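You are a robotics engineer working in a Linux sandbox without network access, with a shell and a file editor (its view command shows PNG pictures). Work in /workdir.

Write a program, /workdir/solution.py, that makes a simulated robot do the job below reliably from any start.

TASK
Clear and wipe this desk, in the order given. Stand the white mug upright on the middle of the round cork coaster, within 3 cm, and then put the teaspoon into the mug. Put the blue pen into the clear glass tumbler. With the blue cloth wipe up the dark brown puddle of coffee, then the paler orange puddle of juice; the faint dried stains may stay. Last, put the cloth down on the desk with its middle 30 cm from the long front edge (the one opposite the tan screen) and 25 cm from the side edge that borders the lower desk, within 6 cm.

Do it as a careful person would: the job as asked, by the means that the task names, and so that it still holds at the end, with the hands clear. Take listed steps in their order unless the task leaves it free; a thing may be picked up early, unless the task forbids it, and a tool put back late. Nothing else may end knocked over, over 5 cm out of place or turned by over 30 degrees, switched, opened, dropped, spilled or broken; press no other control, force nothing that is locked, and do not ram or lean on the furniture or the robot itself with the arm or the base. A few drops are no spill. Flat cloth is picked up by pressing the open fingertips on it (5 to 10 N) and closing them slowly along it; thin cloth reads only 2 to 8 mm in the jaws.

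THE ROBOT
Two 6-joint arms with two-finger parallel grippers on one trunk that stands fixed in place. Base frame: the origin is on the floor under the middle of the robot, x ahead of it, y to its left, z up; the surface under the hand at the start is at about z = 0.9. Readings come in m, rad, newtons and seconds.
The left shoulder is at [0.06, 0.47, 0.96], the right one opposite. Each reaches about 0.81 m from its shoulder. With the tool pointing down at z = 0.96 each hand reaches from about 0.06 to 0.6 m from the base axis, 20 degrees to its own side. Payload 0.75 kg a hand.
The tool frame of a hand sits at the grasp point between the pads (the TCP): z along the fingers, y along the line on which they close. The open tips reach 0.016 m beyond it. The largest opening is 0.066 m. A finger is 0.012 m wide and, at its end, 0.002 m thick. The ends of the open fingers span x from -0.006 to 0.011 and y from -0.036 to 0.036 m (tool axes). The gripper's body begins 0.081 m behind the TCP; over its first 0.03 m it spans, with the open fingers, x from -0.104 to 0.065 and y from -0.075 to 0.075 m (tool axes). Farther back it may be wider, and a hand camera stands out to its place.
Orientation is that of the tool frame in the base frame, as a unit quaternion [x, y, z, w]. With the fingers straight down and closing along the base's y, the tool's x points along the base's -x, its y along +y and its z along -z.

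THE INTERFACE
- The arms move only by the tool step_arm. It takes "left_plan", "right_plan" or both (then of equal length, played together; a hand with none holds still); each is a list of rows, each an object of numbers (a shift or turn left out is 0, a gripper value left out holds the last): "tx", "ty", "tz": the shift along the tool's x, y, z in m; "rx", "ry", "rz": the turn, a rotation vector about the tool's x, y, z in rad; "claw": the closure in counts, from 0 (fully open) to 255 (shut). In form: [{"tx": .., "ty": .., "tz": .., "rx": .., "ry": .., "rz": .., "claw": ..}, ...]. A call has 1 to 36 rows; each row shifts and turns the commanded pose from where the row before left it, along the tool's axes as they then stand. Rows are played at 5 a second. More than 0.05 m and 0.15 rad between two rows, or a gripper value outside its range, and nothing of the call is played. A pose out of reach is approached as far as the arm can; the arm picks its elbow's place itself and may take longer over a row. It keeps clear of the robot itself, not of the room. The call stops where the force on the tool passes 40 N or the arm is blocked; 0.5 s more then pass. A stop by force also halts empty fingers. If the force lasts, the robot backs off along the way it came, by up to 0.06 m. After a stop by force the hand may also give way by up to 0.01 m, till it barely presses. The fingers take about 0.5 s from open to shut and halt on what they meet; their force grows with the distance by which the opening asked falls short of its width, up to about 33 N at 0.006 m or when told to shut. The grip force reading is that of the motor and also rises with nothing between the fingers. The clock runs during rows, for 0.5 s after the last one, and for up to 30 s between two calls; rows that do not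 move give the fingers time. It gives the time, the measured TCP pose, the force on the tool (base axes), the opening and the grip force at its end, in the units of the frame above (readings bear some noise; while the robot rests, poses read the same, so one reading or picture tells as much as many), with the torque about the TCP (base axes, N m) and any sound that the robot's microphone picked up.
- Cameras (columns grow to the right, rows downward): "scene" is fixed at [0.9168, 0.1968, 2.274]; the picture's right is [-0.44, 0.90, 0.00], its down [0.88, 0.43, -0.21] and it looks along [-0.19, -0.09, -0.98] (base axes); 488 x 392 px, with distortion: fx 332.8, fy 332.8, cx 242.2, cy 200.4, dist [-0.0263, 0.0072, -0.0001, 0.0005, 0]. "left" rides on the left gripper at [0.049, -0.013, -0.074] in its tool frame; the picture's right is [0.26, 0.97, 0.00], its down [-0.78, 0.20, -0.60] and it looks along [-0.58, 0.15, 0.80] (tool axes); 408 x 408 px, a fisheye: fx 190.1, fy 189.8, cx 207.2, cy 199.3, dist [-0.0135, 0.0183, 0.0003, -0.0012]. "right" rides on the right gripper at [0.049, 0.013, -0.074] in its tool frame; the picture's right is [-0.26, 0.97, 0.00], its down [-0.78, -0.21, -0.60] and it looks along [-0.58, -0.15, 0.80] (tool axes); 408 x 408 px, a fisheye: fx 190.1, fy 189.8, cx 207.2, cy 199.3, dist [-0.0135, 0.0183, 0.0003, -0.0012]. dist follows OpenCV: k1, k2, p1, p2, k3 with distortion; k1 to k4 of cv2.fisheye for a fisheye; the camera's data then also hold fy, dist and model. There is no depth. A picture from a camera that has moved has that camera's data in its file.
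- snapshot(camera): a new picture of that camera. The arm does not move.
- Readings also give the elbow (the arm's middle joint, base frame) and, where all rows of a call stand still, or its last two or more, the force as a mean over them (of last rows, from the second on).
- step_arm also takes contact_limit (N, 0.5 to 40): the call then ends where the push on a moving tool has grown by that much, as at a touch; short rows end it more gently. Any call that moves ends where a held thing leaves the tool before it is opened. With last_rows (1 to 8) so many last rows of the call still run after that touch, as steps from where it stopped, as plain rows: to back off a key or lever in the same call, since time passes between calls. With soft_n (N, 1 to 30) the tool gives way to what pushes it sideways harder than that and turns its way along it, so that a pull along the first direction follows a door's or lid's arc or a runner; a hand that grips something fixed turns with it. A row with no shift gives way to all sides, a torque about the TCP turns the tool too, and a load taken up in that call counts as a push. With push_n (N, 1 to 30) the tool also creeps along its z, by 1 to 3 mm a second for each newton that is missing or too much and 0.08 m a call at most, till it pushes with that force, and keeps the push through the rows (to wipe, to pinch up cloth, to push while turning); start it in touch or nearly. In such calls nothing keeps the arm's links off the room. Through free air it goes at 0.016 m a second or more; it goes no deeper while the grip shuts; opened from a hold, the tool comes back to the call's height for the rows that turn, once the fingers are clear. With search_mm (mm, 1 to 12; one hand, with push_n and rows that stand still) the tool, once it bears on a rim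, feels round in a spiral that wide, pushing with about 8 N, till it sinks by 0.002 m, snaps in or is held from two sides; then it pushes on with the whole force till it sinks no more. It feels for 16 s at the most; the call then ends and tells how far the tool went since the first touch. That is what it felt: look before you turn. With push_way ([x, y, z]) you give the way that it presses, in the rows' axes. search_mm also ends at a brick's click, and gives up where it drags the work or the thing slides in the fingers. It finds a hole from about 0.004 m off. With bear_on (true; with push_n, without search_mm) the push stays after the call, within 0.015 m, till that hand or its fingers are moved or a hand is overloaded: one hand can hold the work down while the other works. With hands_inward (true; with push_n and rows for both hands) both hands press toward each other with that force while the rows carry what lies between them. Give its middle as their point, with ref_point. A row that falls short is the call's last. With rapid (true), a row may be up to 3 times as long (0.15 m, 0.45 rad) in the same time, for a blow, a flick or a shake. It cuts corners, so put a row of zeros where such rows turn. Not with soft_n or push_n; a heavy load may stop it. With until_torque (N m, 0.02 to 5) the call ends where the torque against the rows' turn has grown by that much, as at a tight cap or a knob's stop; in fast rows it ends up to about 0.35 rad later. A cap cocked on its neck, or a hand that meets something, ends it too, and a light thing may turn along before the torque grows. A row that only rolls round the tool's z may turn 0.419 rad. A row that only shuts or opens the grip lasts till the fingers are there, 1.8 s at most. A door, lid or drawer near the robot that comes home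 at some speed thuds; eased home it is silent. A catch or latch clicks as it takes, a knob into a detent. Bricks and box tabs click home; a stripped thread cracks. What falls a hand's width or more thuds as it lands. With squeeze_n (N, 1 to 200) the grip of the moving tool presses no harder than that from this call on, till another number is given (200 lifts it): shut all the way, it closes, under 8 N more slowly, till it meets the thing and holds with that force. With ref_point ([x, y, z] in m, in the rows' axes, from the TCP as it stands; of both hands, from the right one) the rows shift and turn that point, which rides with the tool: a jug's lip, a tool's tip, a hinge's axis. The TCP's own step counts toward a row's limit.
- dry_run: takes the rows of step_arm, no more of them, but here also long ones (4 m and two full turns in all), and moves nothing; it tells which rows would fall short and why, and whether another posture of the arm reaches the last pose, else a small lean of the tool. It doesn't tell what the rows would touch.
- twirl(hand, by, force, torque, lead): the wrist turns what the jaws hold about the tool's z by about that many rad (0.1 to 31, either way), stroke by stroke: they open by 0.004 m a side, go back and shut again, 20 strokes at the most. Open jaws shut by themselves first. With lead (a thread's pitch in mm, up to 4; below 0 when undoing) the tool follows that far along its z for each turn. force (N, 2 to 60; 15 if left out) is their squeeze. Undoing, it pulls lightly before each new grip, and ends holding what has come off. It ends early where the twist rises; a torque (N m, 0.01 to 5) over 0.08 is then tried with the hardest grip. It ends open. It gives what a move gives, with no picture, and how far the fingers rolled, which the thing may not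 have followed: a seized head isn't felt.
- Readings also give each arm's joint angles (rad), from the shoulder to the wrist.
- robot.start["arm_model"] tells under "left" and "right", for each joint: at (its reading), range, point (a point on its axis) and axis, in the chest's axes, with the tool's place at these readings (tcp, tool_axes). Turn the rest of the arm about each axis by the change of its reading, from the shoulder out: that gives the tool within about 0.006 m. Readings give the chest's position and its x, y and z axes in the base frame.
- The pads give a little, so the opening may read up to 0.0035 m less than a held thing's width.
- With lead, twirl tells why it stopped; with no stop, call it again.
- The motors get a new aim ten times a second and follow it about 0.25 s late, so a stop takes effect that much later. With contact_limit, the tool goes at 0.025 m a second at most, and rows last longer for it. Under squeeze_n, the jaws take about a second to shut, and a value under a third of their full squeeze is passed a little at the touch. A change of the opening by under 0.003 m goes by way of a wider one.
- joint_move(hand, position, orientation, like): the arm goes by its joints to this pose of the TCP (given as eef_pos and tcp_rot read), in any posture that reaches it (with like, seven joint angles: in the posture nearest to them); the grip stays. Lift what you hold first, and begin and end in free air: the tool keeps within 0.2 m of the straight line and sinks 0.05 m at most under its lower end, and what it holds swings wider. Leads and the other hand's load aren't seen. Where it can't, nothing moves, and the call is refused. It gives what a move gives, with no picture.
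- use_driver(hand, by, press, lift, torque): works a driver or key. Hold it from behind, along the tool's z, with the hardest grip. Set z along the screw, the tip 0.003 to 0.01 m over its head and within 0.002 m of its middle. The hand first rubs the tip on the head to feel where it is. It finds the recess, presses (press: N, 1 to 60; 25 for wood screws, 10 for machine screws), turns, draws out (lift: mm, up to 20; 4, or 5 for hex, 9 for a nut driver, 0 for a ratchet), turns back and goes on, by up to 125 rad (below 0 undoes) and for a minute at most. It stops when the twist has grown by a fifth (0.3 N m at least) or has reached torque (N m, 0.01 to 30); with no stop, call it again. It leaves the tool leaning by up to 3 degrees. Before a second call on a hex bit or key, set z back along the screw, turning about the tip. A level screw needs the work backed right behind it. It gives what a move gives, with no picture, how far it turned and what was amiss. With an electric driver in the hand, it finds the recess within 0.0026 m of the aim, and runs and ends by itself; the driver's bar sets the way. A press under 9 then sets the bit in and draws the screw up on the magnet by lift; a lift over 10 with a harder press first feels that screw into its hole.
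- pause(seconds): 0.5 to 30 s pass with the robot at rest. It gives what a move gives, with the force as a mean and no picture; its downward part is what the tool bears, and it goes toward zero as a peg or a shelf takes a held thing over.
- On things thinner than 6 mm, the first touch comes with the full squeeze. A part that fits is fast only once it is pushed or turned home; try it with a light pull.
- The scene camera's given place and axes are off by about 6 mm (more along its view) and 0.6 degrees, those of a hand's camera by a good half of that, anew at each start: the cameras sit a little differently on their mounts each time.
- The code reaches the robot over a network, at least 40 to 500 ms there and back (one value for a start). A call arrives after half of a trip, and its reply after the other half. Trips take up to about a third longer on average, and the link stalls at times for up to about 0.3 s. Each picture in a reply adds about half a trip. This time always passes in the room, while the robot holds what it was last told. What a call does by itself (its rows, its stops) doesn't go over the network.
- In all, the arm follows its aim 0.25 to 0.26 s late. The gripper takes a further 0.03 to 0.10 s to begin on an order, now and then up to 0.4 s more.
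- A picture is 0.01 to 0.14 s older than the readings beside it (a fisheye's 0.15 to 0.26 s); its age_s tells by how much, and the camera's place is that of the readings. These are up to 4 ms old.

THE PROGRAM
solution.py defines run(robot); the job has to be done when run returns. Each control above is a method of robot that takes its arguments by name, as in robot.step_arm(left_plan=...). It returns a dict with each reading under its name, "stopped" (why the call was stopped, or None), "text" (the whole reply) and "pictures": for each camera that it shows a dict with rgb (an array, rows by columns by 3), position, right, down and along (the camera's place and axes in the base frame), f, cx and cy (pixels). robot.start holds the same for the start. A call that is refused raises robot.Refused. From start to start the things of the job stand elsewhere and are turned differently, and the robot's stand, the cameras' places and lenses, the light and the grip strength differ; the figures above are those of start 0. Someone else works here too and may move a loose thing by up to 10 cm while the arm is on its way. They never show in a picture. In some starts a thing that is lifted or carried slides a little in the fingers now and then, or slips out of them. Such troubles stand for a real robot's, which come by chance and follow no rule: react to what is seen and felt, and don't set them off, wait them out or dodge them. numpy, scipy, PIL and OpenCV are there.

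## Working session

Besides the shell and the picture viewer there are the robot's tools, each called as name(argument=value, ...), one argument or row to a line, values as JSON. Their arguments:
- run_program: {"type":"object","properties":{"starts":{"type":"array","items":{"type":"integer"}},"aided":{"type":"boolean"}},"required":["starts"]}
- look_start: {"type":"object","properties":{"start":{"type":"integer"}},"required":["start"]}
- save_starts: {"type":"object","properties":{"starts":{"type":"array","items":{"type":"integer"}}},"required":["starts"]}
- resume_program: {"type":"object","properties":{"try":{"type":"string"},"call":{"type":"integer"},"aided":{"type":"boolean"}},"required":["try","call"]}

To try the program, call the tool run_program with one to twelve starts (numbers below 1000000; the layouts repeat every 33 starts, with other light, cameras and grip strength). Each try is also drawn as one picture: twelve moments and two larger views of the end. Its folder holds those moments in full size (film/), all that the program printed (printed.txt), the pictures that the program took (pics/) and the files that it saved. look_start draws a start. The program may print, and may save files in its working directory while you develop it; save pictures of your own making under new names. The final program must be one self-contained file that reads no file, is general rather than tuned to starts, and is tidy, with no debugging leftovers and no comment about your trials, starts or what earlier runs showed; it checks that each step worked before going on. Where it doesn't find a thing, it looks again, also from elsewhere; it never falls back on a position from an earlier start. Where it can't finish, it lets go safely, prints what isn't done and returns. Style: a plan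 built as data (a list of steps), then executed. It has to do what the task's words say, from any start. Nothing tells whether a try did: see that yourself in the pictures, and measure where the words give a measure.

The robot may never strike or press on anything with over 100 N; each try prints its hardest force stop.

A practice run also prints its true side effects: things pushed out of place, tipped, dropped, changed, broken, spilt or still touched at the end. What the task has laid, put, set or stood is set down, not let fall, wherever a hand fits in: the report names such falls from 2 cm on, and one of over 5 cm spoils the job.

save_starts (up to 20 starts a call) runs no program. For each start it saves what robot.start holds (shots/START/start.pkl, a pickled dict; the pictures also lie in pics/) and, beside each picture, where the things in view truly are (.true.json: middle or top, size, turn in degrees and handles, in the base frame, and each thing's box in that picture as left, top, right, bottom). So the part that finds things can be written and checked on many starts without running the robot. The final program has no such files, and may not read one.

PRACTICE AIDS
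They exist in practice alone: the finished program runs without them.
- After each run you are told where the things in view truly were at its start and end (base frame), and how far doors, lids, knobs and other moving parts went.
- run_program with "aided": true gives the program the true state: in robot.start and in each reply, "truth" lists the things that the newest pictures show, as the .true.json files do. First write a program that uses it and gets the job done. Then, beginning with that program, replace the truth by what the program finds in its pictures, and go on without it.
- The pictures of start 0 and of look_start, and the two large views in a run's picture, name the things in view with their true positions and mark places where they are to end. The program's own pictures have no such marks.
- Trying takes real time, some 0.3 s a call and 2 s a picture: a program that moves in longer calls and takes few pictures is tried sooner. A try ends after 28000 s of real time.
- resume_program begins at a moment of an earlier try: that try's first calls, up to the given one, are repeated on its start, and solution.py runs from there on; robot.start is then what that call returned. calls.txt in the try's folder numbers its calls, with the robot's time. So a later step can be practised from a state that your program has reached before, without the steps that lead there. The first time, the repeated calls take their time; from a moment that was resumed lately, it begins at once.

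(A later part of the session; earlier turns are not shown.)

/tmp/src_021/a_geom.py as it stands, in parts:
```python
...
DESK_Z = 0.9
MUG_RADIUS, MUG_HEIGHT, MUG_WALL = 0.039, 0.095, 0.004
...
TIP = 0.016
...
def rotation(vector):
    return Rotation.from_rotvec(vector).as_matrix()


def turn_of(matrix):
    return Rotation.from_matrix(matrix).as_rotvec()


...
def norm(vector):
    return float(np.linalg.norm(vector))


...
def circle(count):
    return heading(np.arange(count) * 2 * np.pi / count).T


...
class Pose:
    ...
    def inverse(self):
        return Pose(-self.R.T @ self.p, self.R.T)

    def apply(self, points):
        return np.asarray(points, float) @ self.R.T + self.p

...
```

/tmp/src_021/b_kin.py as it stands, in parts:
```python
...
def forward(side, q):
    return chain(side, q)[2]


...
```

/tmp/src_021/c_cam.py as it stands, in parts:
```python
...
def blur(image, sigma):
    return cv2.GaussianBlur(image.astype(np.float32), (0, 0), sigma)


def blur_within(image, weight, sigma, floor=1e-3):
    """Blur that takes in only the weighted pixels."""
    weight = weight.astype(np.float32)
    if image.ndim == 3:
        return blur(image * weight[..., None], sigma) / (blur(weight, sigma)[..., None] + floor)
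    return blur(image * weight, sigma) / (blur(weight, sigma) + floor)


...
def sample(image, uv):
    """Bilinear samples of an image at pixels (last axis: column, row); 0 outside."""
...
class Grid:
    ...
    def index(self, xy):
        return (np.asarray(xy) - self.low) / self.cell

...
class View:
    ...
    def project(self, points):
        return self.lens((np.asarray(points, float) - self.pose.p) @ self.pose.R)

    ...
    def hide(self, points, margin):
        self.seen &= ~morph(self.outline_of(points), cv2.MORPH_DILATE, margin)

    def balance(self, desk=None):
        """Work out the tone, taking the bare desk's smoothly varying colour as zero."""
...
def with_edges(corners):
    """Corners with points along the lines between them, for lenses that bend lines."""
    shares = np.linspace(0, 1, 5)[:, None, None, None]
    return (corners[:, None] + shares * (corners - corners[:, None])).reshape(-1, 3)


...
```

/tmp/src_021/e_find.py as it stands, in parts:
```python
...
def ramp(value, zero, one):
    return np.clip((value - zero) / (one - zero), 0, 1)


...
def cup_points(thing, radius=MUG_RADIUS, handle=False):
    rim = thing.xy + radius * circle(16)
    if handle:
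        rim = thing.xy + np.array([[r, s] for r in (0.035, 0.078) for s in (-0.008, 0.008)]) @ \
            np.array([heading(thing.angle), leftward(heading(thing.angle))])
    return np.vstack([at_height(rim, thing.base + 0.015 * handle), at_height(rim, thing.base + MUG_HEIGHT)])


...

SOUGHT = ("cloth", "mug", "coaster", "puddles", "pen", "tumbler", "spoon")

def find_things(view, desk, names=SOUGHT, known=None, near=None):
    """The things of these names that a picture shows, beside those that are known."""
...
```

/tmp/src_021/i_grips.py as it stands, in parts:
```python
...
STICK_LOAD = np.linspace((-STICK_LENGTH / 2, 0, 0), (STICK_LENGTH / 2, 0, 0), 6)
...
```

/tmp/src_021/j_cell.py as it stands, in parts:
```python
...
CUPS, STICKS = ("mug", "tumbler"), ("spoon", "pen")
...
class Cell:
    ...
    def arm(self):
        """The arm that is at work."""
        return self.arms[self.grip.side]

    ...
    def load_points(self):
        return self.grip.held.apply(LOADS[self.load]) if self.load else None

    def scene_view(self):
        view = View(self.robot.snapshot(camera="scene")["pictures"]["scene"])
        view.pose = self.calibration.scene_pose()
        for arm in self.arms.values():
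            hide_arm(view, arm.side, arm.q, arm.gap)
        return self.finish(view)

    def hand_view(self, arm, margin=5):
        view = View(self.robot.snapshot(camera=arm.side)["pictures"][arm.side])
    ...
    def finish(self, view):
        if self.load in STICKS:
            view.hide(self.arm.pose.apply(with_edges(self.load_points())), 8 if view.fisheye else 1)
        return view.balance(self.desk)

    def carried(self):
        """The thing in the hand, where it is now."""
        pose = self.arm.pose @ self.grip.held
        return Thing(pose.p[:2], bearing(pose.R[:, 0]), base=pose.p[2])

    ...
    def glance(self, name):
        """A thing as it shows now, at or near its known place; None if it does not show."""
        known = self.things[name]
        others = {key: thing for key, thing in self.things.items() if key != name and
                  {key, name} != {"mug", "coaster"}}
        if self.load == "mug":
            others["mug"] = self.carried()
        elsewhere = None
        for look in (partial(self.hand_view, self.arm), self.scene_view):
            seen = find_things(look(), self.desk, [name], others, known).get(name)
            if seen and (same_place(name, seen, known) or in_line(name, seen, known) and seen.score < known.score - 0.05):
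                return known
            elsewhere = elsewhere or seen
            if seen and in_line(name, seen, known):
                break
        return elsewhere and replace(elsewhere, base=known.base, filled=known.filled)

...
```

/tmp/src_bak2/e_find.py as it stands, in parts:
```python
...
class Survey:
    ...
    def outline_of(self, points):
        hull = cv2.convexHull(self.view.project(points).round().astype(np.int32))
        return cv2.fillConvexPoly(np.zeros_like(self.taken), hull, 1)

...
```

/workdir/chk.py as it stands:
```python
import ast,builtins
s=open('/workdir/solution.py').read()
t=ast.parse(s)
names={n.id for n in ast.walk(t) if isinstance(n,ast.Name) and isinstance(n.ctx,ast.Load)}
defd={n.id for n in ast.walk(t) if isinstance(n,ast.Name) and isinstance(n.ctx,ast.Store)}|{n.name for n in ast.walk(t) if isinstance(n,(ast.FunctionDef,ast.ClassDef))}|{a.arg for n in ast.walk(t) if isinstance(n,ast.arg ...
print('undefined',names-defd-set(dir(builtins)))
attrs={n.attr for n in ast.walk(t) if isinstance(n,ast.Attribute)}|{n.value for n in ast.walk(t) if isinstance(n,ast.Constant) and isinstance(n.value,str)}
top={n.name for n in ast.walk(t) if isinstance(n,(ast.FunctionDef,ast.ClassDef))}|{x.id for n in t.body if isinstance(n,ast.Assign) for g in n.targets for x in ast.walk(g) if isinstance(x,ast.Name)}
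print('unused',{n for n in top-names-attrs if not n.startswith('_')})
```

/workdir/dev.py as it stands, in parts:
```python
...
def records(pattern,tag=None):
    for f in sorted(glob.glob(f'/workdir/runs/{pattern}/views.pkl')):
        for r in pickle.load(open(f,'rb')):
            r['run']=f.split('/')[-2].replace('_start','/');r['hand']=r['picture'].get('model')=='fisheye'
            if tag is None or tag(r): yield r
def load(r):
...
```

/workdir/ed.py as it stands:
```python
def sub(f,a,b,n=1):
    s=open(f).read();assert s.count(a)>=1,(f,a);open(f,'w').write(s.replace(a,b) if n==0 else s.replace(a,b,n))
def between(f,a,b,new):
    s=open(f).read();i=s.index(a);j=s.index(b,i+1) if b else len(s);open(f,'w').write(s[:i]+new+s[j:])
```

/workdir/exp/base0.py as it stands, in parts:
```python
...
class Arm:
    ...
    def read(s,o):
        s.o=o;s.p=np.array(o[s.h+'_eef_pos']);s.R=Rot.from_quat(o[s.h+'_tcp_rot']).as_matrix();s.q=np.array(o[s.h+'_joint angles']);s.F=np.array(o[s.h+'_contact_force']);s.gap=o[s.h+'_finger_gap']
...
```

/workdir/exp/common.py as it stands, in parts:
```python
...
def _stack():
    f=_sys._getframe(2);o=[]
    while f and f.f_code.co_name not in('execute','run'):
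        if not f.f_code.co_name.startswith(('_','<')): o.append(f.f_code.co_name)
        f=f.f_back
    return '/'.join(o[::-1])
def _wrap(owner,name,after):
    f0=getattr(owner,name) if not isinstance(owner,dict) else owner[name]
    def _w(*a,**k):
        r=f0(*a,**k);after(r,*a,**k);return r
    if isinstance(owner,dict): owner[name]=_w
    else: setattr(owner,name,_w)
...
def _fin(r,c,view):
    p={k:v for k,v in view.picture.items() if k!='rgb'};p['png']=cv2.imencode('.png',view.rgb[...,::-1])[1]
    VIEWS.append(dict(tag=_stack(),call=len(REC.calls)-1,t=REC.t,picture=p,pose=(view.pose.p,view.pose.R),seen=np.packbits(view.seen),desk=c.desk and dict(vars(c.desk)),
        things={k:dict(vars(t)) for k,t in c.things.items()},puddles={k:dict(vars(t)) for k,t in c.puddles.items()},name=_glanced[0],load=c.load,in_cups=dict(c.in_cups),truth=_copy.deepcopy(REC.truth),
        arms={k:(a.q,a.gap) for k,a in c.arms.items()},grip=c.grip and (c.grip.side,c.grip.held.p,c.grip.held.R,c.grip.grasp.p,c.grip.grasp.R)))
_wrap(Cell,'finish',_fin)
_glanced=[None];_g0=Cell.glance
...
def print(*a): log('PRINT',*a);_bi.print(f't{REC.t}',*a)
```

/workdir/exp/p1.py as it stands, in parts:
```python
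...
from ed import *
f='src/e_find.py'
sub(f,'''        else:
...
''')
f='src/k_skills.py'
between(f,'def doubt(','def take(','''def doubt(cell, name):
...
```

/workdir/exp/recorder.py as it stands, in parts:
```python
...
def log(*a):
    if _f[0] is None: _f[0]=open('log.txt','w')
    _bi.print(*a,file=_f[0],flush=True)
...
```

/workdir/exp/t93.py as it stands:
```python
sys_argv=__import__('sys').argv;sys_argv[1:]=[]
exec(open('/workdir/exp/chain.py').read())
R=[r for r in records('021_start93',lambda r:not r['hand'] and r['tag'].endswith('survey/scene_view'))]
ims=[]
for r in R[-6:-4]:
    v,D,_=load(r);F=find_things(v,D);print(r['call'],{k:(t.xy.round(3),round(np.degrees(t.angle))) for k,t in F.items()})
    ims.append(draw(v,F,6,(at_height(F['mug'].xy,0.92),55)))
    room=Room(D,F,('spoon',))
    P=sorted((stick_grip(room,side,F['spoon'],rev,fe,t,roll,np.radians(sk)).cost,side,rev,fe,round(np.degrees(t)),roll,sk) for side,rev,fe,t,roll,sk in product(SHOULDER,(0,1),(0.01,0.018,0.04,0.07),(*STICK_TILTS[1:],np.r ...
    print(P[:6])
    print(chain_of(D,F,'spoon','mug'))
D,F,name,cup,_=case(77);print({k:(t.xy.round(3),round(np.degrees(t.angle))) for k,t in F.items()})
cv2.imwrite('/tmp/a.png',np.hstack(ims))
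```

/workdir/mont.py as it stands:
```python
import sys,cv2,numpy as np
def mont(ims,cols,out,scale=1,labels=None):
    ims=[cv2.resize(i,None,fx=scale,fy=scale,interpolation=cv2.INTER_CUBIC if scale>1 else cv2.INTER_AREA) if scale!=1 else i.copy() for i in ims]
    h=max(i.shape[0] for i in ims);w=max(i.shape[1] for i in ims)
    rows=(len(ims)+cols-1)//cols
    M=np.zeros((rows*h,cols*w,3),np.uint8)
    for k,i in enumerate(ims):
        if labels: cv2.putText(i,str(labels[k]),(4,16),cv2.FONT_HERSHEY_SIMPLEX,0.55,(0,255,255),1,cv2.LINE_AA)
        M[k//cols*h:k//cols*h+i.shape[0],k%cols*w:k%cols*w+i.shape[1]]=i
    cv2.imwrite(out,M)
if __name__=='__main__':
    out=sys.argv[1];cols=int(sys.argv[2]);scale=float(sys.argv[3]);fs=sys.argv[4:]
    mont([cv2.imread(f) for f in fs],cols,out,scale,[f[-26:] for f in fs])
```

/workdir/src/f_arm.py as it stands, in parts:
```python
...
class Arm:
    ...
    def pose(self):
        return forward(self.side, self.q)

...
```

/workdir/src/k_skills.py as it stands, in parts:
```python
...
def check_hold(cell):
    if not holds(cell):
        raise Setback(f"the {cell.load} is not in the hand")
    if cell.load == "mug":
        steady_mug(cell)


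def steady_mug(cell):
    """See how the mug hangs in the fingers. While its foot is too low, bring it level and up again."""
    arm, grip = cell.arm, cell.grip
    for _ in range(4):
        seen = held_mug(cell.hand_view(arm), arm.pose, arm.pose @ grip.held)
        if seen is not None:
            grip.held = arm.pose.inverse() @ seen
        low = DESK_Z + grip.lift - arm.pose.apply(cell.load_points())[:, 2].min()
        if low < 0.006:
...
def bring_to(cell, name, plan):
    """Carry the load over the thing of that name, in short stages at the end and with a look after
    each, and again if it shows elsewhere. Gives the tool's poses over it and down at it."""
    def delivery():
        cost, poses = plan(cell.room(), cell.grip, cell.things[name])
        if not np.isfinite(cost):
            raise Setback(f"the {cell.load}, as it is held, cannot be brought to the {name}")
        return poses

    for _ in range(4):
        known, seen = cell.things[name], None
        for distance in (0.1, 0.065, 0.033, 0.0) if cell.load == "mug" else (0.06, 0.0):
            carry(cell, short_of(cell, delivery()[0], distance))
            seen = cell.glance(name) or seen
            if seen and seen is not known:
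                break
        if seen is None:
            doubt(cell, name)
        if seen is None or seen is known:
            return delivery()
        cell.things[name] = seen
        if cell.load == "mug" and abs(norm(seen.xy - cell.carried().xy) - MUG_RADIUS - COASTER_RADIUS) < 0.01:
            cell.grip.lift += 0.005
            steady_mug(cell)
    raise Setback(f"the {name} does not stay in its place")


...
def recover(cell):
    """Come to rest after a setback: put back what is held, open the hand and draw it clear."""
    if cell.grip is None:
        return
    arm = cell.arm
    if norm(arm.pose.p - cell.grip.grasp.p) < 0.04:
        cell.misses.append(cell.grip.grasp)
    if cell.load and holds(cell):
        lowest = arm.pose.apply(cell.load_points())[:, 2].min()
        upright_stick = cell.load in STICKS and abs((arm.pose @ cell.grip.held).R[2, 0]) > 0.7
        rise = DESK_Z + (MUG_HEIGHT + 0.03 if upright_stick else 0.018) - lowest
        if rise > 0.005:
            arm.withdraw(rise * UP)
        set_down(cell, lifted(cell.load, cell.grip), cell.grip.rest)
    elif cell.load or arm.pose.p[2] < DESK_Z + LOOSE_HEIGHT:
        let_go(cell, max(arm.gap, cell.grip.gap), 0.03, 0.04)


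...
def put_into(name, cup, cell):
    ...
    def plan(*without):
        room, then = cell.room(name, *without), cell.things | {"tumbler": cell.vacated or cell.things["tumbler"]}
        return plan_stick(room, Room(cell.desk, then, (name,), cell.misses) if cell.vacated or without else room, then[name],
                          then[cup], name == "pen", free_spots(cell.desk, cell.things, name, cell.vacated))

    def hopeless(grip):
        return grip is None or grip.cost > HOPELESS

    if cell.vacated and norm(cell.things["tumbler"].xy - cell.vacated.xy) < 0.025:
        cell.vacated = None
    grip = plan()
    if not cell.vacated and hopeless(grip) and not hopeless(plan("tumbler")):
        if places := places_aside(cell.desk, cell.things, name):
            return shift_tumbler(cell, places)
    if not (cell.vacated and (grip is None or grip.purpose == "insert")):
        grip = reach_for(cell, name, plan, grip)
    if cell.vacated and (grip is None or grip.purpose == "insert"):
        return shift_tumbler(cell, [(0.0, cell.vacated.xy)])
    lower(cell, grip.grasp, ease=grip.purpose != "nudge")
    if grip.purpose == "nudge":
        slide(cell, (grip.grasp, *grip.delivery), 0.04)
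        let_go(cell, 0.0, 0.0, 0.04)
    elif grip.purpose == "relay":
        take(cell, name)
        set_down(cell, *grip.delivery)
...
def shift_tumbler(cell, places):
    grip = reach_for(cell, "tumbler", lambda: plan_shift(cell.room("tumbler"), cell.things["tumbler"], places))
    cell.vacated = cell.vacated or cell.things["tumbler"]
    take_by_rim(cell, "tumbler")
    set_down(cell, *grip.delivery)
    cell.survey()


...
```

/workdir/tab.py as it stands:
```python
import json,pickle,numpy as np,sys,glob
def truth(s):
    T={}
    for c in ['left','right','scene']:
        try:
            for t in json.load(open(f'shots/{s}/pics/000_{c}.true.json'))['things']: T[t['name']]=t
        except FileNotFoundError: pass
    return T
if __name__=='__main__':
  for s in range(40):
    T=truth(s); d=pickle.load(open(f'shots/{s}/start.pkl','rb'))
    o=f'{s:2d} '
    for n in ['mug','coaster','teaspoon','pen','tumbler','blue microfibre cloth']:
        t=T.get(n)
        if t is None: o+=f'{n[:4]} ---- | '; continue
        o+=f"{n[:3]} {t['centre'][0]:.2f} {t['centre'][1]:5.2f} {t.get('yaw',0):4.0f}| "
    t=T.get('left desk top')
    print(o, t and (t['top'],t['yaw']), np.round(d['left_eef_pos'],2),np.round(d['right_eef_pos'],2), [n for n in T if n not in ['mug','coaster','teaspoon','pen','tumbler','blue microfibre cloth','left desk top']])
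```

View /tmp/a.png

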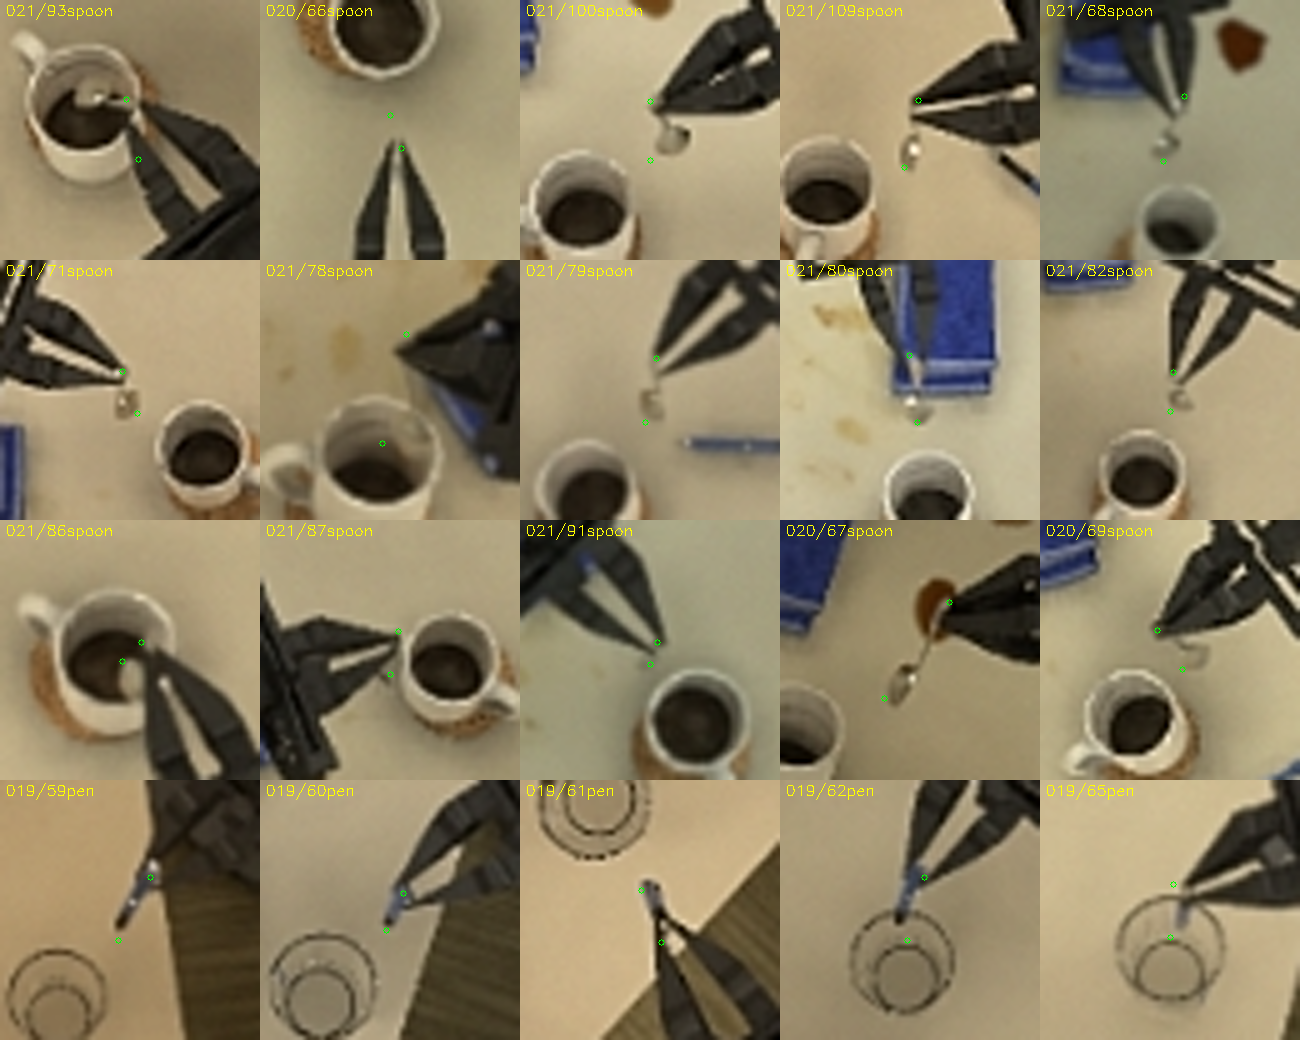

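```bash
cd /workdir && cat > exp/swing.py <<'E'
exec(open('/workdir/dev.py').read())
def held_spoon(before, view, tool, expected, dbg=None):
    pinch, usable = tool.apply((0.004, 0, TIP - 0.006)), (before.seen & view.seen).astype(np.float32)
    change = view.tone - before.tone
    change = np.linalg.norm((blur(change, 0.7) - blur_within(change, usable, 5)) * (1, 1.5, 0), axis=-1)
    marks = (ramp(change, 0.04, 0.16) * usable).astype(np.float32)
    def posed(swing, slant):
        R = rotation(swing * tool.R[:, 1] + slant * tool.R[:, 2])
        return Pose(pinch + R @ (expected.p - pinch), R @ expected.R)
    def match(state):
        bowl = view.project(posed(*state).apply([(0.04, 0, 0), (0.056, 0, 0)]))
        inner, outer = ((bowl[:, None] + r * circle(12)).reshape(-1, 2) for r in (1.3, 6.5))
        return sample(marks, inner).mean() - sample(marks, outer).sum() / (sample(usable, outer).sum() + 1) - 0.1 * state[0] ** 2 - 3 * state[1] ** 2
    best = max(product(np.arange(-0.7, 0.71, 0.04), np.arange(-0.15, 0.16, 0.03)), key=match)
    if dbg is not None: dbg.update(marks=marks,usable=usable)
    return best, match(best), match(max(product(np.arange(-0.12, 0.13, 0.04), np.arange(-0.15, 0.16, 0.03)), key=match)), posed(*best)
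ims=[]
for pat in ('021_*','020_*','019_*','018_*'):
  before=None
  for r in records(pat,lambda r:not r['hand']):
    if r['tag'].endswith('survey/scene_view'): br=r
    if not(r['load']=='spoon' and 'bring_to' in r['tag']): continue
    b=load(br)[0];side,hp,hR,gp,gR=r['grip'];tool=forward(side,r['arms'][side][0]);e=tool@Pose(hp,hR)
    v=load(r|{'load':None})[0];dbg={}
    st,sc,s0,P=held_spoon(b,v,tool,e,dbg)
    pinch=tool.apply((0.004,0,TIP-0.006));R=rotation(0.45*tool.R[:,1]*np.sign(np.cross(tool.R[:,1],e.R[:,0])@tool.R[:,2])*-1)
    st2,sc2,s02,P2=held_spoon(b,v,tool,Pose(pinch+R@(e.p-pinch),R@e.R))
    t=np.array(r['truth']['teaspoon']['centre'])
    print(r['run'],r['call'],f'swing {st[0]:.2f} {st[1]:.2f} score {sc:.2f} near {s0:.2f} err {norm(t-e.p)*1e3:.0f}->{norm(t-P.p)*1e3:.0f} | shifted {st2[0]:.2f} {sc2:.2f} {s02:.2f} {norm(t-P2.p)*1e3:.0f}','***' if sc-s0>0.15 and sc>0.3 else '')
E
python exp/swing.py
```

```text
021/100 118 swing -0.22 0.00 score 0.74 near 0.69 err 7->4 | shifted 0.26 0.73 0.61 3 
021/100 121 swing -0.14 0.06 score 0.78 near 0.77 err 6->5 | shifted 0.34 0.76 -0.02 5 
021/109 76 swing -0.02 0.00 score 0.90 near 0.89 err 4->4 | shifted 0.42 0.89 0.01 3 
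021/109 79 swing -0.02 0.06 score 0.83 near 0.81 err 3->6 | shifted 0.42 0.78 0.03 6 
021/68 197 swing -0.06 0.09 score 0.79 near 0.79 err 7->11 | shifted 0.38 0.78 -0.01 11 
021/68 200 swing 0.06 -0.06 score 0.77 near 0.76 err 6->5 | shifted 0.50 0.74 -0.05 5 
021/71 106 swing -0.06 -0.03 score 0.89 near 0.90 err 5->4 | shifted 0.38 0.87 -0.00 5 
021/71 109 swing 0.06 -0.12 score 0.75 near 0.75 err 4->5 | shifted 0.46 0.73 0.09 6 
021/78 82 swing -0.22 -0.09 score 0.47 near 0.32 err 19->11 | shifted 0.22 0.50 0.05 11 ***
021/79 81 swing -0.06 -0.06 score 0.88 near 0.86 err 10->7 | shifted 0.38 0.88 -0.01 7 
021/79 84 swing -0.06 0.12 score 0.86 near 0.86 err 9->9 | shifted 0.38 0.86 -0.01 8 
021/80 232 swing 0.02 0.03 score 0.73 near 0.74 err 8->8 | shifted 0.46 0.73 0.09 7 
021/82 78 swing -0.06 0.09 score 0.56 near 0.54 err 4->3 | shifted 0.38 0.54 -0.01 2 
021/82 81 swing -0.02 0.12 score 0.83 near 0.83 err 4->4 | shifted 0.42 0.83 -0.01 4 
021/86 106 swing -0.26 0.15 score 0.64 near 0.48 err 12->25 | shifted -0.70 0.62 -0.00 24 ***
021/87 118 swing -0.02 -0.09 score 0.32 near 0.32 err 10->7 | shifted 0.38 0.30 -0.00 5 
021/87 121 swing 0.02 -0.15 score 0.61 near 0.60 err 10->7 | shifted 0.46 0.59 -0.00 6 
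021/91 198 swing -0.02 -0.06 score 0.13 near 0.14 err 7->6 | shifted 0.42 0.13 -0.00 7 
021/91 201 swing -0.02 -0.12 score 0.38 near 0.37 err 6->5 | shifted 0.42 0.37 0.03 6 
021/93 112 swing 0.42 0.09 score 0.53 near -0.01 err 21->7 | shifted -0.02 -0.00 -0.00 42 ***
021/93 115 swing 0.50 0.00 score 0.55 near 0.13 err 20->5 | shifted 0.62 0.20 -0.00 15 ***
020/66 140 swing 0.34 -0.06 score 0.09 near -0.00 err 30->44 | shifted 0.70 0.02 -0.00 40 
020/66 143 swing 0.42 0.09 score 0.53 near -0.03 err 30->47 | shifted -0.02 -0.00 -0.00 9 ***
020/66 172 swing -0.42 0.09 score 0.49 near 0.35 err 6->25 | shifted -0.46 0.30 -0.00 7 
020/67 162 swing -0.06 0.03 score 0.84 near 0.85 err 1->3 | shifted 0.38 0.84 -0.01 3 
020/67 165 swing -0.06 -0.09 score 0.66 near 0.69 err 2->3 | shifted 0.38 0.68 -0.00 4 
020/69 104 swing -0.18 0.03 score 0.57 near 0.48 err 10->9 | shifted 0.30 0.56 0.07 9 
020/69 107 swing -0.06 0.12 score 0.65 near 0.65 err 11->15 | shifted 0.38 0.65 0.24 13 
020/70 100 swing -0.06 -0.06 score 0.89 near 0.87 err 4->7 | shifted 0.42 0.86 -0.02 6 
020/70 103 swing -0.10 -0.09 score 0.77 near 0.81 err 5->9 | shifted 0.38 0.79 -0.03 8 
020/72 108 swing -0.06 -0.12 score 0.43 near 0.49 err 11->6 | shifted 0.42 0.46 -0.00 7 
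020/72 111 swing -0.06 0.09 score 0.52 near 0.51 err 11->14 | shifted 0.38 0.51 -0.09 15 
020/74 100 swing -0.14 0.12 score 0.69 near 0.68 err 6->4 | shifted 0.30 0.68 0.28 5 
020/74 103 swing -0.02 0.12 score 0.39 near 0.39 err 5->3 | shifted 0.42 0.37 0.25 4 
020/75 75 swing -0.02 0.00 score -0.00 near -0.00 err 9->9 | shifted -0.02 -0.00 -0.00 14 
020/76 80 swing -0.06 0.00 score 0.69 near 0.70 err 6->5 | shifted 0.42 0.67 0.30 5 
020/76 83 swing -0.02 0.00 score 0.85 near 0.86 err 7->7 | shifted 0.42 0.84 0.22 6 
020/77 150 swing -0.14 -0.03 score 0.80 near 0.75 err 8->6 | shifted 0.30 0.81 0.38 6 
020/77 153 swing -0.14 0.00 score 0.87 near 0.88 err 8->7 | shifted 0.34 0.85 0.21 6 
019/34 86 swing -0.06 -0.06 score 0.83 near 0.73 err 2->5 | shifted 0.38 0.79 0.01 5 
019/34 89 swing -0.02 0.09 score 0.69 near 0.69 err 3->5 | shifted 0.42 0.67 0.26 5 
019/40 80 swing 0.02 0.03 score 0.95 near 0.95 err 10->10 | shifted 0.46 0.94 0.00 11 
019/40 83 swing 0.10 0.03 score 0.78 near 0.79 err 11->9 | shifted 0.46 0.78 -0.01 11 
019/44 94 swing -0.06 0.03 score 0.68 near 0.63 err 5->7 | shifted 0.38 0.65 -0.00 8 
019/44 97 swing -0.10 0.15 score 0.45 near 0.44 err 5->12 | shifted 0.66 0.44 -0.00 10 
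019/55 67 swing -0.06 -0.03 score 0.83 near 0.83 err 4->6 | shifted 0.38 0.82 -0.01 6 
019/55 70 swing -0.02 0.12 score 0.71 near 0.71 err 4->5 | shifted 0.42 0.69 -0.00 6 
019/59 82 swing -0.02 -0.15 score 0.25 near 0.27 err 11->8 | shifted 0.42 0.25 0.04 8 
019/59 85 swing 0.26 0.15 score 0.49 near 0.47 err 12->25 | shifted 0.42 0.46 0.08 9 
019/60 87 swing 0.02 0.00 score 0.39 near 0.38 err 6->7 | shifted 0.46 0.37 -0.00 7 
019/60 90 swing 0.02 0.09 score 0.74 near 0.74 err 7->10 | shifted 0.46 0.72 0.29 10 
019/62 85 swing 0.02 -0.09 score 0.71 near 0.68 err 6->6 | shifted 0.46 0.67 0.23 6 
019/62 88 swing -0.02 0.03 score 0.58 near 0.61 err 6->6 | shifted 0.42 0.59 0.19 6 
019/63 67 swing -0.02 0.06 score 0.94 near 0.95 err 3->5 | shifted 0.46 0.92 0.31 4 
019/63 70 swing -0.06 0.09 score 0.72 near 0.73 err 3->6 | shifted 0.42 0.69 0.10 6 
019/64 65 swing -0.02 0.03 score 0.80 near 0.79 err 6->6 | shifted 0.42 0.74 0.20 7 
019/64 68 swing -0.02 0.06 score 0.87 near 0.86 err 6->5 | shifted 0.42 0.83 -0.00 6 
019/65 101 swing 0.22 0.06 score 0.81 near 0.66 err 14->11 | shifted 0.66 0.78 0.41 10 
019/65 104 swing 0.34 -0.09 score 0.67 near 0.50 err 15->18 | shifted 0.70 0.51 0.18 14 ***
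018/34 88 swing 0.14 0.12 score 0.22 near 0.18 err 6->11 | shifted 0.58 0.17 -0.00 11 
018/34 91 swing 0.02 0.15 score 0.05 near 0.05 err 6->11 | shifted 0.46 0.01 -0.00 11 
018/45 67 swing 0.14 0.00 score 0.62 near 0.61 err 14->13 | shifted 0.58 0.58 0.01 13 
018/45 70 swing 0.22 -0.06 score 0.51 near 0.39 err 13->11 | shifted 0.66 0.48 0.06 11 
018/47 96 swing 0.06 0.06 score 0.51 near 0.49 err 8->11 | shifted 0.50 0.48 -0.00 10 
018/50 96 swing -0.02 0.00 score 0.78 near 0.77 err 4->4 | shifted 0.42 0.75 -0.02 5 
018/50 99 swing 0.02 0.00 score 0.56 near 0.55 err 4->4 | shifted 0.46 0.53 0.22 4 
018/51 83 swing -0.06 0.06 score 0.72 near 0.72 err 11->12 | shifted 0.38 0.71 -0.06 12 
018/51 86 swing 0.06 0.06 score 0.84 near 0.87 err 11->8 | shifted 0.50 0.83 0.02 8 
018/52 87 swing 0.02 -0.09 score 0.44 near 0.45 err 3->5 | shifted 0.46 0.43 -0.00 5 
018/52 90 swing 0.02 0.06 score 0.75 near 0.73 err 5->5 | shifted 0.46 0.72 0.06 5 
018/53 95 swing -0.02 0.00 score 0.67 near 0.66 err 3->3 | shifted 0.42 0.61 -0.00 3 
018/53 98 swing -0.06 -0.09 score 0.77 near 0.78 err 2->5 | shifted 0.42 0.75 -0.03 4 
018/55 66 swing -0.10 0.00 score 0.96 near 0.97 err 5->4 | shifted 0.34 0.96 -0.03 4 
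018/55 69 swing -0.06 0.15 score 0.72 near 0.72 err 4->6 | shifted 0.42 0.70 -0.01 5 
018/56 65 swing -0.02 0.06 score 0.16 near 0.15 err 10->13 | shifted 0.42 0.13 -0.00 13 
018/56 68 swing -0.10 0.12 score 0.66 near 0.63 err 11->17 | shifted 0.34 0.64 -0.00 17 
018/58 84 swing -0.06 0.03 score 0.80 near 0.83 err 7->7 | shifted 0.42 0.80 0.03 6 
018/58 87 swing -0.06 0.15 score 0.84 near 0.83 err 7->4 | shifted 0.38 0.83 -0.07 5 
018/64 76 swing -0.02 0.03 score 0.84 near 0.82 err 6->6 | shifted 0.42 0.79 -0.01 7 
018/64 79 swing 0.02 0.06 score 0.80 near 0.80 err 7->6 | shifted 0.46 0.76 -0.01 6 
```

```bash
cd /workdir && grep -nE "PLAN|PRINT|held spoon|put_into.*(take|insert)" runs/020_start66/log.txt | cut -c1-190 | sed -n 6,50p
```

```text
105:  #106 t178.7 w324 put_into/take/glide left p [0.438 0.08  0.984] err [ 1  2 -3] F [ 0.3 -0.7 -8.4] gap 0.008
106:       held spoon off [ -3  10 -30] {'centre': [0.44, 0.045, 0.941], 'yaw': -83.0, 'tilt': 37, 'foot_top_z': [0.893, 0.989]}
108:PRINT On the way to the mug: the left arm stopped: stopped in row 7 (left hand): the held thing left the tool; the commanded pose is now the measured one
109:  #108 t183.3 w332 put_into/insert/let_go left grip (0.03, 4) p [0.431 0.051 0.989] gap 0.0301
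110:  #110 t186.5 w335 put_into/insert/let_go/withdraw/reach_first left p [0.432 0.069 1.053] err [-1 -1 -3] F [ 2.1 -3.  -6. ] gap 0.0301
111:  #111 t188.5 w338 put_into/insert/let_go/withdraw/reach_first left p [0.434 0.08  1.113] err [1 0 1] F [-21.2  16.4 -13.5] gap 0.0301
112:  #112 t191.8 w342 put_into/insert/survey/park/travel left p [0.221 0.401 1.227] err [-1  0  2] F [ 6.1 -5.5 10.6] gap 0.0301
116:PLANNED spoon insert left cost 1.15 tilt 12 [ 0.8   0.43  1.46  0.11  1.06 -0.5 ] -> [ 0.93  0.93  0.83 -1.94  0.42 -1.16]
122:PLAN spoon insert left cost 1.14 tilt 12 [ 0.81  0.47  1.4   0.1   1.08 -0.45] -> [ 0.93  0.93  0.83 -1.94  0.42 -1.16] cpu 0.5
139:  #136 t218.4 w387 put_into/take left grip (0.0, 4) p [0.398 0.085 0.89 ] gap 0.0038
140:  #137 t221.4 w392 put_into/take/glide left p [0.398 0.092 0.987] err [0 0 0] F [-0.3 -1.  -7.8] gap 0.0038
141:       held spoon off [-4 12 26] {'centre': [0.409, 0.062, 1.0], 'yaw': -68.0, 'tilt': 15, 'foot_top_z': [0.981, 1.018]}
142:  #138 t228.9 w406 put_into/insert/bring_to/carry/travel left p [ 0.506 -0.052  1.135] err [ 0 -3  1] F [-11.5  16.3  -1.7] gap 0.0038
143:       held spoon off [-24  16   7] {'centre': [0.5, -0.046, 1.1], 'yaw': -56.0, 'tilt': 93, 'foot_top_z': [1.029, 1.17]}
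146:  #141 t232.0 w416 put_into/insert/bring_to/carry/travel left p [ 0.558 -0.078  1.131] err [ 0  2 -1] F [-14.6  18.7   1. ] gap 0.0038
147:       held spoon off [-25  15   6] {'centre': [0.55, -0.073, 1.095], 'yaw': -71.0, 'tilt': 93, 'foot_top_z': [1.024, 1.165]}
150:  #144 t235.8 w425 put_into/insert/lower/glide left p [ 0.574 -0.088  1.034] err [ 2  1 -3] F [-3.4  3.3  5. ] gap 0.0037
151:       held spoon off [-30  19   7] {'centre': [0.561, -0.079, 0.999], 'yaw': 166.0, 'tilt': 85, 'foot_top_z': [0.928, 1.069]}
152:  #145 t237.5 w428 put_into/insert/lower/touch/glide left p [ 0.576 -0.088  1.027] err [2 1 1] F [-14.3  17.5   3.8] gap 0.0036
153:       held spoon off [-31  19   7] {'centre': [0.562, -0.079, 0.992], 'yaw': 169.0, 'tilt': 85, 'foot_top_z': [0.921, 1.063]}
154:  #146 t238.3 w430 put_into/insert/lower/touch/glide left p [ 0.576 -0.088  1.029] err [1 2 6] F [-2.9  3.5  5. ] gap 0.0036
155:       held spoon off [-31  20   6] {'centre': [0.562, -0.079, 0.993], 'yaw': 172.0, 'tilt': 85, 'foot_top_z': [0.922, 1.064]}
156:  #148 t242.3 w436 put_into/insert/let_go left grip (0.03, 4) p [ 0.577 -0.087  1.022] gap 0.0299
157:  #149 t244.1 w439 put_into/insert/let_go/withdraw/reach_first left p [ 0.535 -0.063  1.039] err [ 1 -1 -4] F [ 15.9 -19.9  -4.4] gap 0.0299
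158:  #150 t246.0 w442 put_into/insert/let_go/withdraw/reach_first left p [ 0.511 -0.046  1.067] err [ 2  1 -3] F [ 13.3 -18.4  -4.3] gap 0.0299
159:  #151 t252.2 w450 put_into/insert/survey/park/travel left p [0.221 0.403 1.225] err [-1  2  0] F [ 5.5 -5.3  6.2] gap 0.0299
163:PLANNED spoon insert left cost 1.52 tilt 12 [0.78 0.77 0.87 0.08 1.3  2.76] -> [ 0.93  0.93  0.81 -1.89  0.41  1.93]
176:  #166 t271.2 w490 put_into/take left grip (0.0, 4) p [0.471 0.045 0.918] gap 0.0058
177:  #167 t273.7 w495 put_into/take/glide left p [0.466 0.048 0.987] err [1 0 2] F [ 1.4 -0.3 -7.5] gap 0.0058
178:       held spoon off [-1  2  3] {'centre': [0.486, 0.002, 0.979], 'yaw': -66.0, 'tilt': 176, 'foot_top_z': [0.969, 0.989]}
179:  #168 t281.4 w507 put_into/insert/bring_to/carry/travel left p [ 0.508 -0.051  1.137] err [ 1 -2 -5] F [ 1.4 -1.7  4.2] gap 0.0058
180:       held spoon off [-4  3 -2] {'centre': [0.521, -0.058, 1.085], 'yaw': -30.0, 'tilt': 78, 'foot_top_z': [1.015, 1.155]}
182:  #170 t284.0 w515 put_into/insert/bring_to/carry/travel left p [ 0.555 -0.084  1.14 ] err [-4 -4 -1] F [-13.6  17.1   2. ] gap 0.0058
183:       held spoon off [-4  4 -2] {'centre': [0.568, -0.091, 1.087], 'yaw': -36.0, 'tilt': 78, 'foot_top_z': [1.017, 1.157]}
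186:  #173 t287.9 w525 put_into/insert/lower/glide left p [ 0.573 -0.09   1.045] err [ 0 -1  0] F [ 1.6 -2.6  4.6] gap 0.0058
187:       held spoon off [-4  3 -2] {'centre': [0.586, -0.097, 0.993], 'yaw': -32.0, 'tilt': 78, 'foot_top_z': [0.923, 1.063]}
188:  #174 t289.5 w529 put_into/insert/lower/touch/glide left p [ 0.574 -0.09   1.032] err [-1  0 -2] F [-7.5  9.4  5.3] gap 0.0058
189:       held spoon off [-4  3 -1] {'centre': [0.587, -0.097, 0.981], 'yaw': -33.0, 'tilt': 78, 'foot_top_z': [0.911, 1.05]}
190:  #175 t290.4 w530 put_into/insert/lower/touch/glide left p [ 0.574 -0.091  1.032] err [-1 -1  2] F [ 0.1 -0.1  4.2] gap 0.0058
191:       held spoon off [-4  3 -1] {'centre': [0.587, -0.098, 0.981], 'yaw': -33.0, 'tilt': 78, 'foot_top_z': [0.911, 1.051]}
192:  #176 t291.2 w532 put_into/insert/lower/touch/glide left p [ 0.574 -0.091  1.032] err [-2 -1  5] F [ 1.6 -1.2  6.1] gap 0.0058
193:       held spoon off [-4  4 -2] {'centre': [0.587, -0.098, 0.981], 'yaw': -33.0, 'tilt': 78, 'foot_top_z': [0.911, 1.05]}
194:  #178 t294.8 w538 put_into/insert/let_go left grip (0.03, 4) p [ 0.574 -0.091  1.032] gap 0.0297
195:  #179 t296.7 w541 put_into/insert/let_go/withdraw/reach_first left p [ 0.531 -0.064  1.049] err [ 0  1 -4] F [ 14.9 -18.5  -5.2] gap 0.0297
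196:  #180 t298.5 w543 put_into/insert/let_go/withdraw/reach_first left p [ 0.506 -0.049  1.08 ] err [ 1 -1  0] F [ 14.9 -17.1  -3.9] gap 0.0297
```

```bash
cd /workdir && python - <<'E'
s=open('exp/swing.py').read();exec(s[:s.index('ims=[]')])
ims=[]
for pat,want in (('020_start66',(140,143)),('021_start93',(112,115)),('021_start86',(106,)),('020_start75',(75,))):
  for r in records(pat,lambda r:not r['hand']):
    if r['tag'].endswith('survey/scene_view'): br=r
    if r['call'] not in want: continue
    b=load(br)[0];side,hp,hR,gp,gR=r['grip'];tool=forward(side,r['arms'][side][0]);e=tool@Pose(hp,hR)
    v=load(r|{'load':None})[0];dbg={};st,sc,s0,P=held_spoon(b,v,tool,e,dbg)
    s=5;c=v.project(e.p).round().astype(int);R=21;col=[]
    for im in (b.rgb[...,::-1],v.rgb[...,::-1],np.dstack([dbg['marks']*255]*2+[dbg['marks']*255+100*(1-dbg['usable'])])):
        im=cv2.resize(im[c[1]-R:c[1]+R,c[0]-R:c[0]+R].astype(np.uint8),None,fx=s,fy=s,interpolation=cv2.INTER_CUBIC)
        for Q,k in ((e,(0,255,0)),(P,(255,0,0))): cv2.circle(im,tuple(((v.project(Q.apply((0.048,0,0)))-c+R+0.5)*s).round().astype(int)),3,k,1)
        col.append(im)
    ims.append(np.vstack(col))
cv2.imwrite('/tmp/a.png',np.hstack(ims))
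E
```

```text
(no output)
```

View /tmp/a.png

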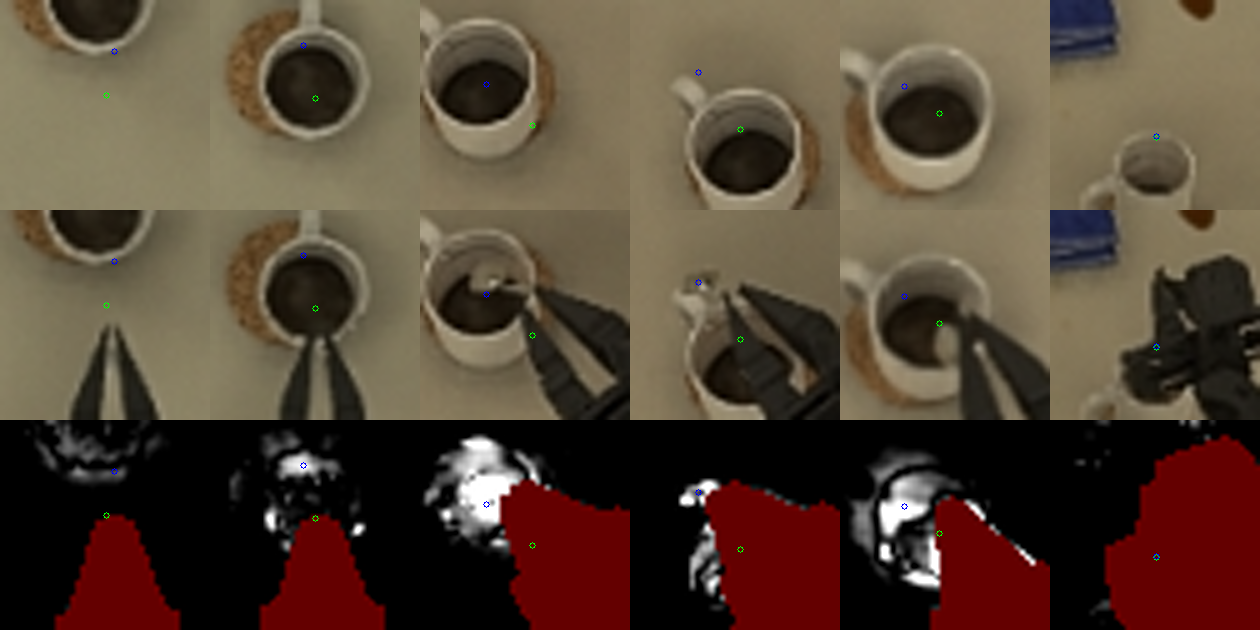

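```bash
cd /workdir && cat > /tmp/p2.py <<'E'
from ed import *
sub('src/e_find.py','''SOUGHT = (''','''def held_spoon(before, view, tool, expected, mug):
    """The pose of an upright spoon in the hand, by the mark that its bowl adds to an earlier picture
    of the fixed camera. It is taken to have swung about the pinch only where that shows plainly."""
    pinch, change = tool.apply((0.004, 0, TIP - 0.006)), view.tone - before.tone
    usable = (before.seen & view.seen & ~view.outline_of(cup_points(mug))).astype(np.float32)
    change = np.linalg.norm((blur(change, 0.7) - blur_within(change, usable, 5)) * (1, 1.5, 0), axis=-1)
    marks = (ramp(change, 0.04, 0.16) * usable).astype(np.float32)

    def posed(swing, slant):
        R = rotation(swing * tool.R[:, 1] + slant * tool.R[:, 2])
        return Pose(pinch + R @ (expected.p - pinch), R @ expected.R)

    def match(swing, slant):
        bowl = view.project(posed(swing, slant).apply([(0.04, 0, 0), (0.056, 0, 0)]))
        inner, outer = (bowl[:, None] + pixels * circle(12) for pixels in (1.3, 6.5))
        return sample(marks, inner).mean() - sample(marks, outer).sum() / (sample(usable, outer).sum() + 1) - \\
            0.1 * swing ** 2 - 3 * slant ** 2

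    fits = [(match(*state), *state) for state in product(np.arange(-0.72, 0.73, 0.04), np.arange(-0.12, 0.13, 0.04))]
    score, swing, _ = max(fits)
    unswung = max(fit[0] for fit in fits if abs(fit[1]) < 0.13)
    return posed(swing, 0.0) if abs(swing) > 0.22 and score > max(unswung, 0.1) + 0.25 else expected


SOUGHT = (''')
sub('src/j_cell.py','''        return self.finish(view)

    def hand_view''','''        return view.balance(self.desk)

    def hand_view''')
between('src/j_cell.py','''        return self.finish(view)''','    def carried','''        return view.balance(self.desk)

''')
sub('src/j_cell.py','''            seen = find_things(look(), self.desk''','''            view = look()
            if self.load in STICKS:
                view.hide(self.arm.pose.apply(with_edges(self.load_points())), 8 if view.fisheye else 1)
            seen = find_things(view, self.desk''')
sub('src/k_skills.py','''        steady_mug(cell)


def steady_mug''','''        steady_mug(cell)
    elif cell.load == "spoon" and held_upright(cell):
        tool, grip = cell.arm.pose, cell.grip
        grip.held = tool.inverse() @ held_spoon(cell.scene, cell.scene_view(), tool, tool @ grip.held, cell.cups["mug"])


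def held_upright(cell):
    return cell.load in STICKS and abs((cell.arm.pose @ cell.grip.held).R[2, 0]) > 0.7


def steady_mug''')
sub('src/k_skills.py','''        upright_stick = cell.load in STICKS and abs((arm.pose @ cell.grip.held).R[2, 0]) > 0.7
        rise = DESK_Z + (MUG_HEIGHT + 0.03 if upright_stick else 0.018) - lowest''','''        rise = DESK_Z + (MUG_HEIGHT + 0.03 if held_upright(cell) else 0.018) - lowest''')
sub('src/k_skills.py','else (0.06, 0.0):','else (0.12, 0.06, 0.0):')
sub('src/k_skills.py','''    grip = plan()
    if not cell.vacated''','''    grip = plan()
    if not cell.vacated''')
sub('src/k_skills.py','''            return shift_tumbler(cell, places)
''','''            return shift_tumbler(cell, places)
    if grip is None and name == "spoon":
        grip = plan("pen")
''')
sub('exp/common.py',"_wrap(Cell,'finish',_fin)","_wrap(Cell,'scene_view',lambda r,c,*a:_fin(r,c,r));_wrap(Cell,'hand_view',lambda r,c,*a:_fin(r,c,r))\n_wrap(globals(),'held_spoon',lambda r,b,v,t,e,m:log('   SWING',round(np.degrees(norm(turn_of(r.R@e.R.T))))))")
sub('exp/common.py',"dict(tag=_stack(),","dict(tag=_stack()+('/hand_view' if view.fisheye else '/scene_view'),")
E
python /tmp/p2.py; cat > exp/swing.py <<'E'
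exec(open('/workdir/dev.py').read())
n=hit=0
for pat in sys.argv[1:]:
  for r in records(pat+'_*',lambda r:not r['hand']):
    if r['tag'].endswith('survey/scene_view'): br=r
    if not(r['load']=='spoon' and 'bring_to' in r['tag']): continue
    b=load(br)[0];side,hp,hR,gp,gR=r['grip'];tool=forward(side,r['arms'][side][0]);e=tool@Pose(hp,hR)
    v,D,F=load(r|{'load':None});P=held_spoon(b,v,tool,e,F['mug'])
    pinch=tool.apply((0.004,0,TIP-0.006));R=rotation(0.4*tool.R[:,1]*np.sign(np.cross(tool.R[:,1],e.R[:,0])@tool.R[:,2])*-1)
    e2=Pose(pinch+R@(e.p-pinch),R@e.R);P2=held_spoon(b,v,tool,e2,F['mug'])
    t=np.array(r['truth']['teaspoon']['centre']);far=norm(e.apply((0.05,0,0))[:2]-F['mug'].xy)>0.045;n+=far;hit+=far and P2 is not e2 and norm(t-P2.p)<0.016
    if P is not e or (P2 is not e2 and norm(t-P2.p)>0.016): print(r['run'],r['call'],f'err {norm(t-e.p)*1e3:.0f}->{norm(t-P.p)*1e3:.0f} | shifted {norm(t-e2.p)*1e3:.0f}->{norm(t-P2.p)*1e3:.0f}')
print(hit,n)
E
python exp/swing.py 018 019 020 021; sed -i "s/print(chain_of(D,F,'spoon','mug'))/F.pop('pen');print(chain_of(D,F,'spoon','mug'))/" exp/t93.py; python exp/t93.py | grep -E "^\("
```

```text
020/76 83 err 7->10 | shifted 16->16
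021/93 115 err 20->4 | shifted 38->38
29 38
(True, ['n8.5', 'i1.4'])
(True, ['n9.1', 'i1.7'])
```

```bash
cd /workdir && cat > /tmp/p3.py <<'E'
from ed import *
sub('src/e_find.py','def held_spoon(before, view, tool, expected, mug):','def held_spoon(before, view, tool, expected):')
sub('src/e_find.py','(before.seen & view.seen & ~view.outline_of(cup_points(mug))).astype','(before.seen & view.seen).astype')
between('src/k_skills.py','''    elif cell.load == "spoon" and held''','def held_upright','''    elif cell.load == "spoon" and held_upright(cell):
        tool, grip, view = cell.arm.pose, cell.grip, cell.scene_view()
        view.hide(cup_points(cell.cups["mug"]), 1)
        view.hide(grip.origin.apply(STICK_LOAD), 4)
        grip.held = tool.inverse() @ held_spoon(cell.scene, view, tool, tool @ grip.held)


''')
sub('exp/common.py','lambda r,b,v,t,e,m:','lambda r,b,v,t,e:')
E
python /tmp/p3.py; python mk.py; python chk.py; python mk.py exp/common.py exp/e7.py
```

```text
undefined set()
unused {'run'}
```

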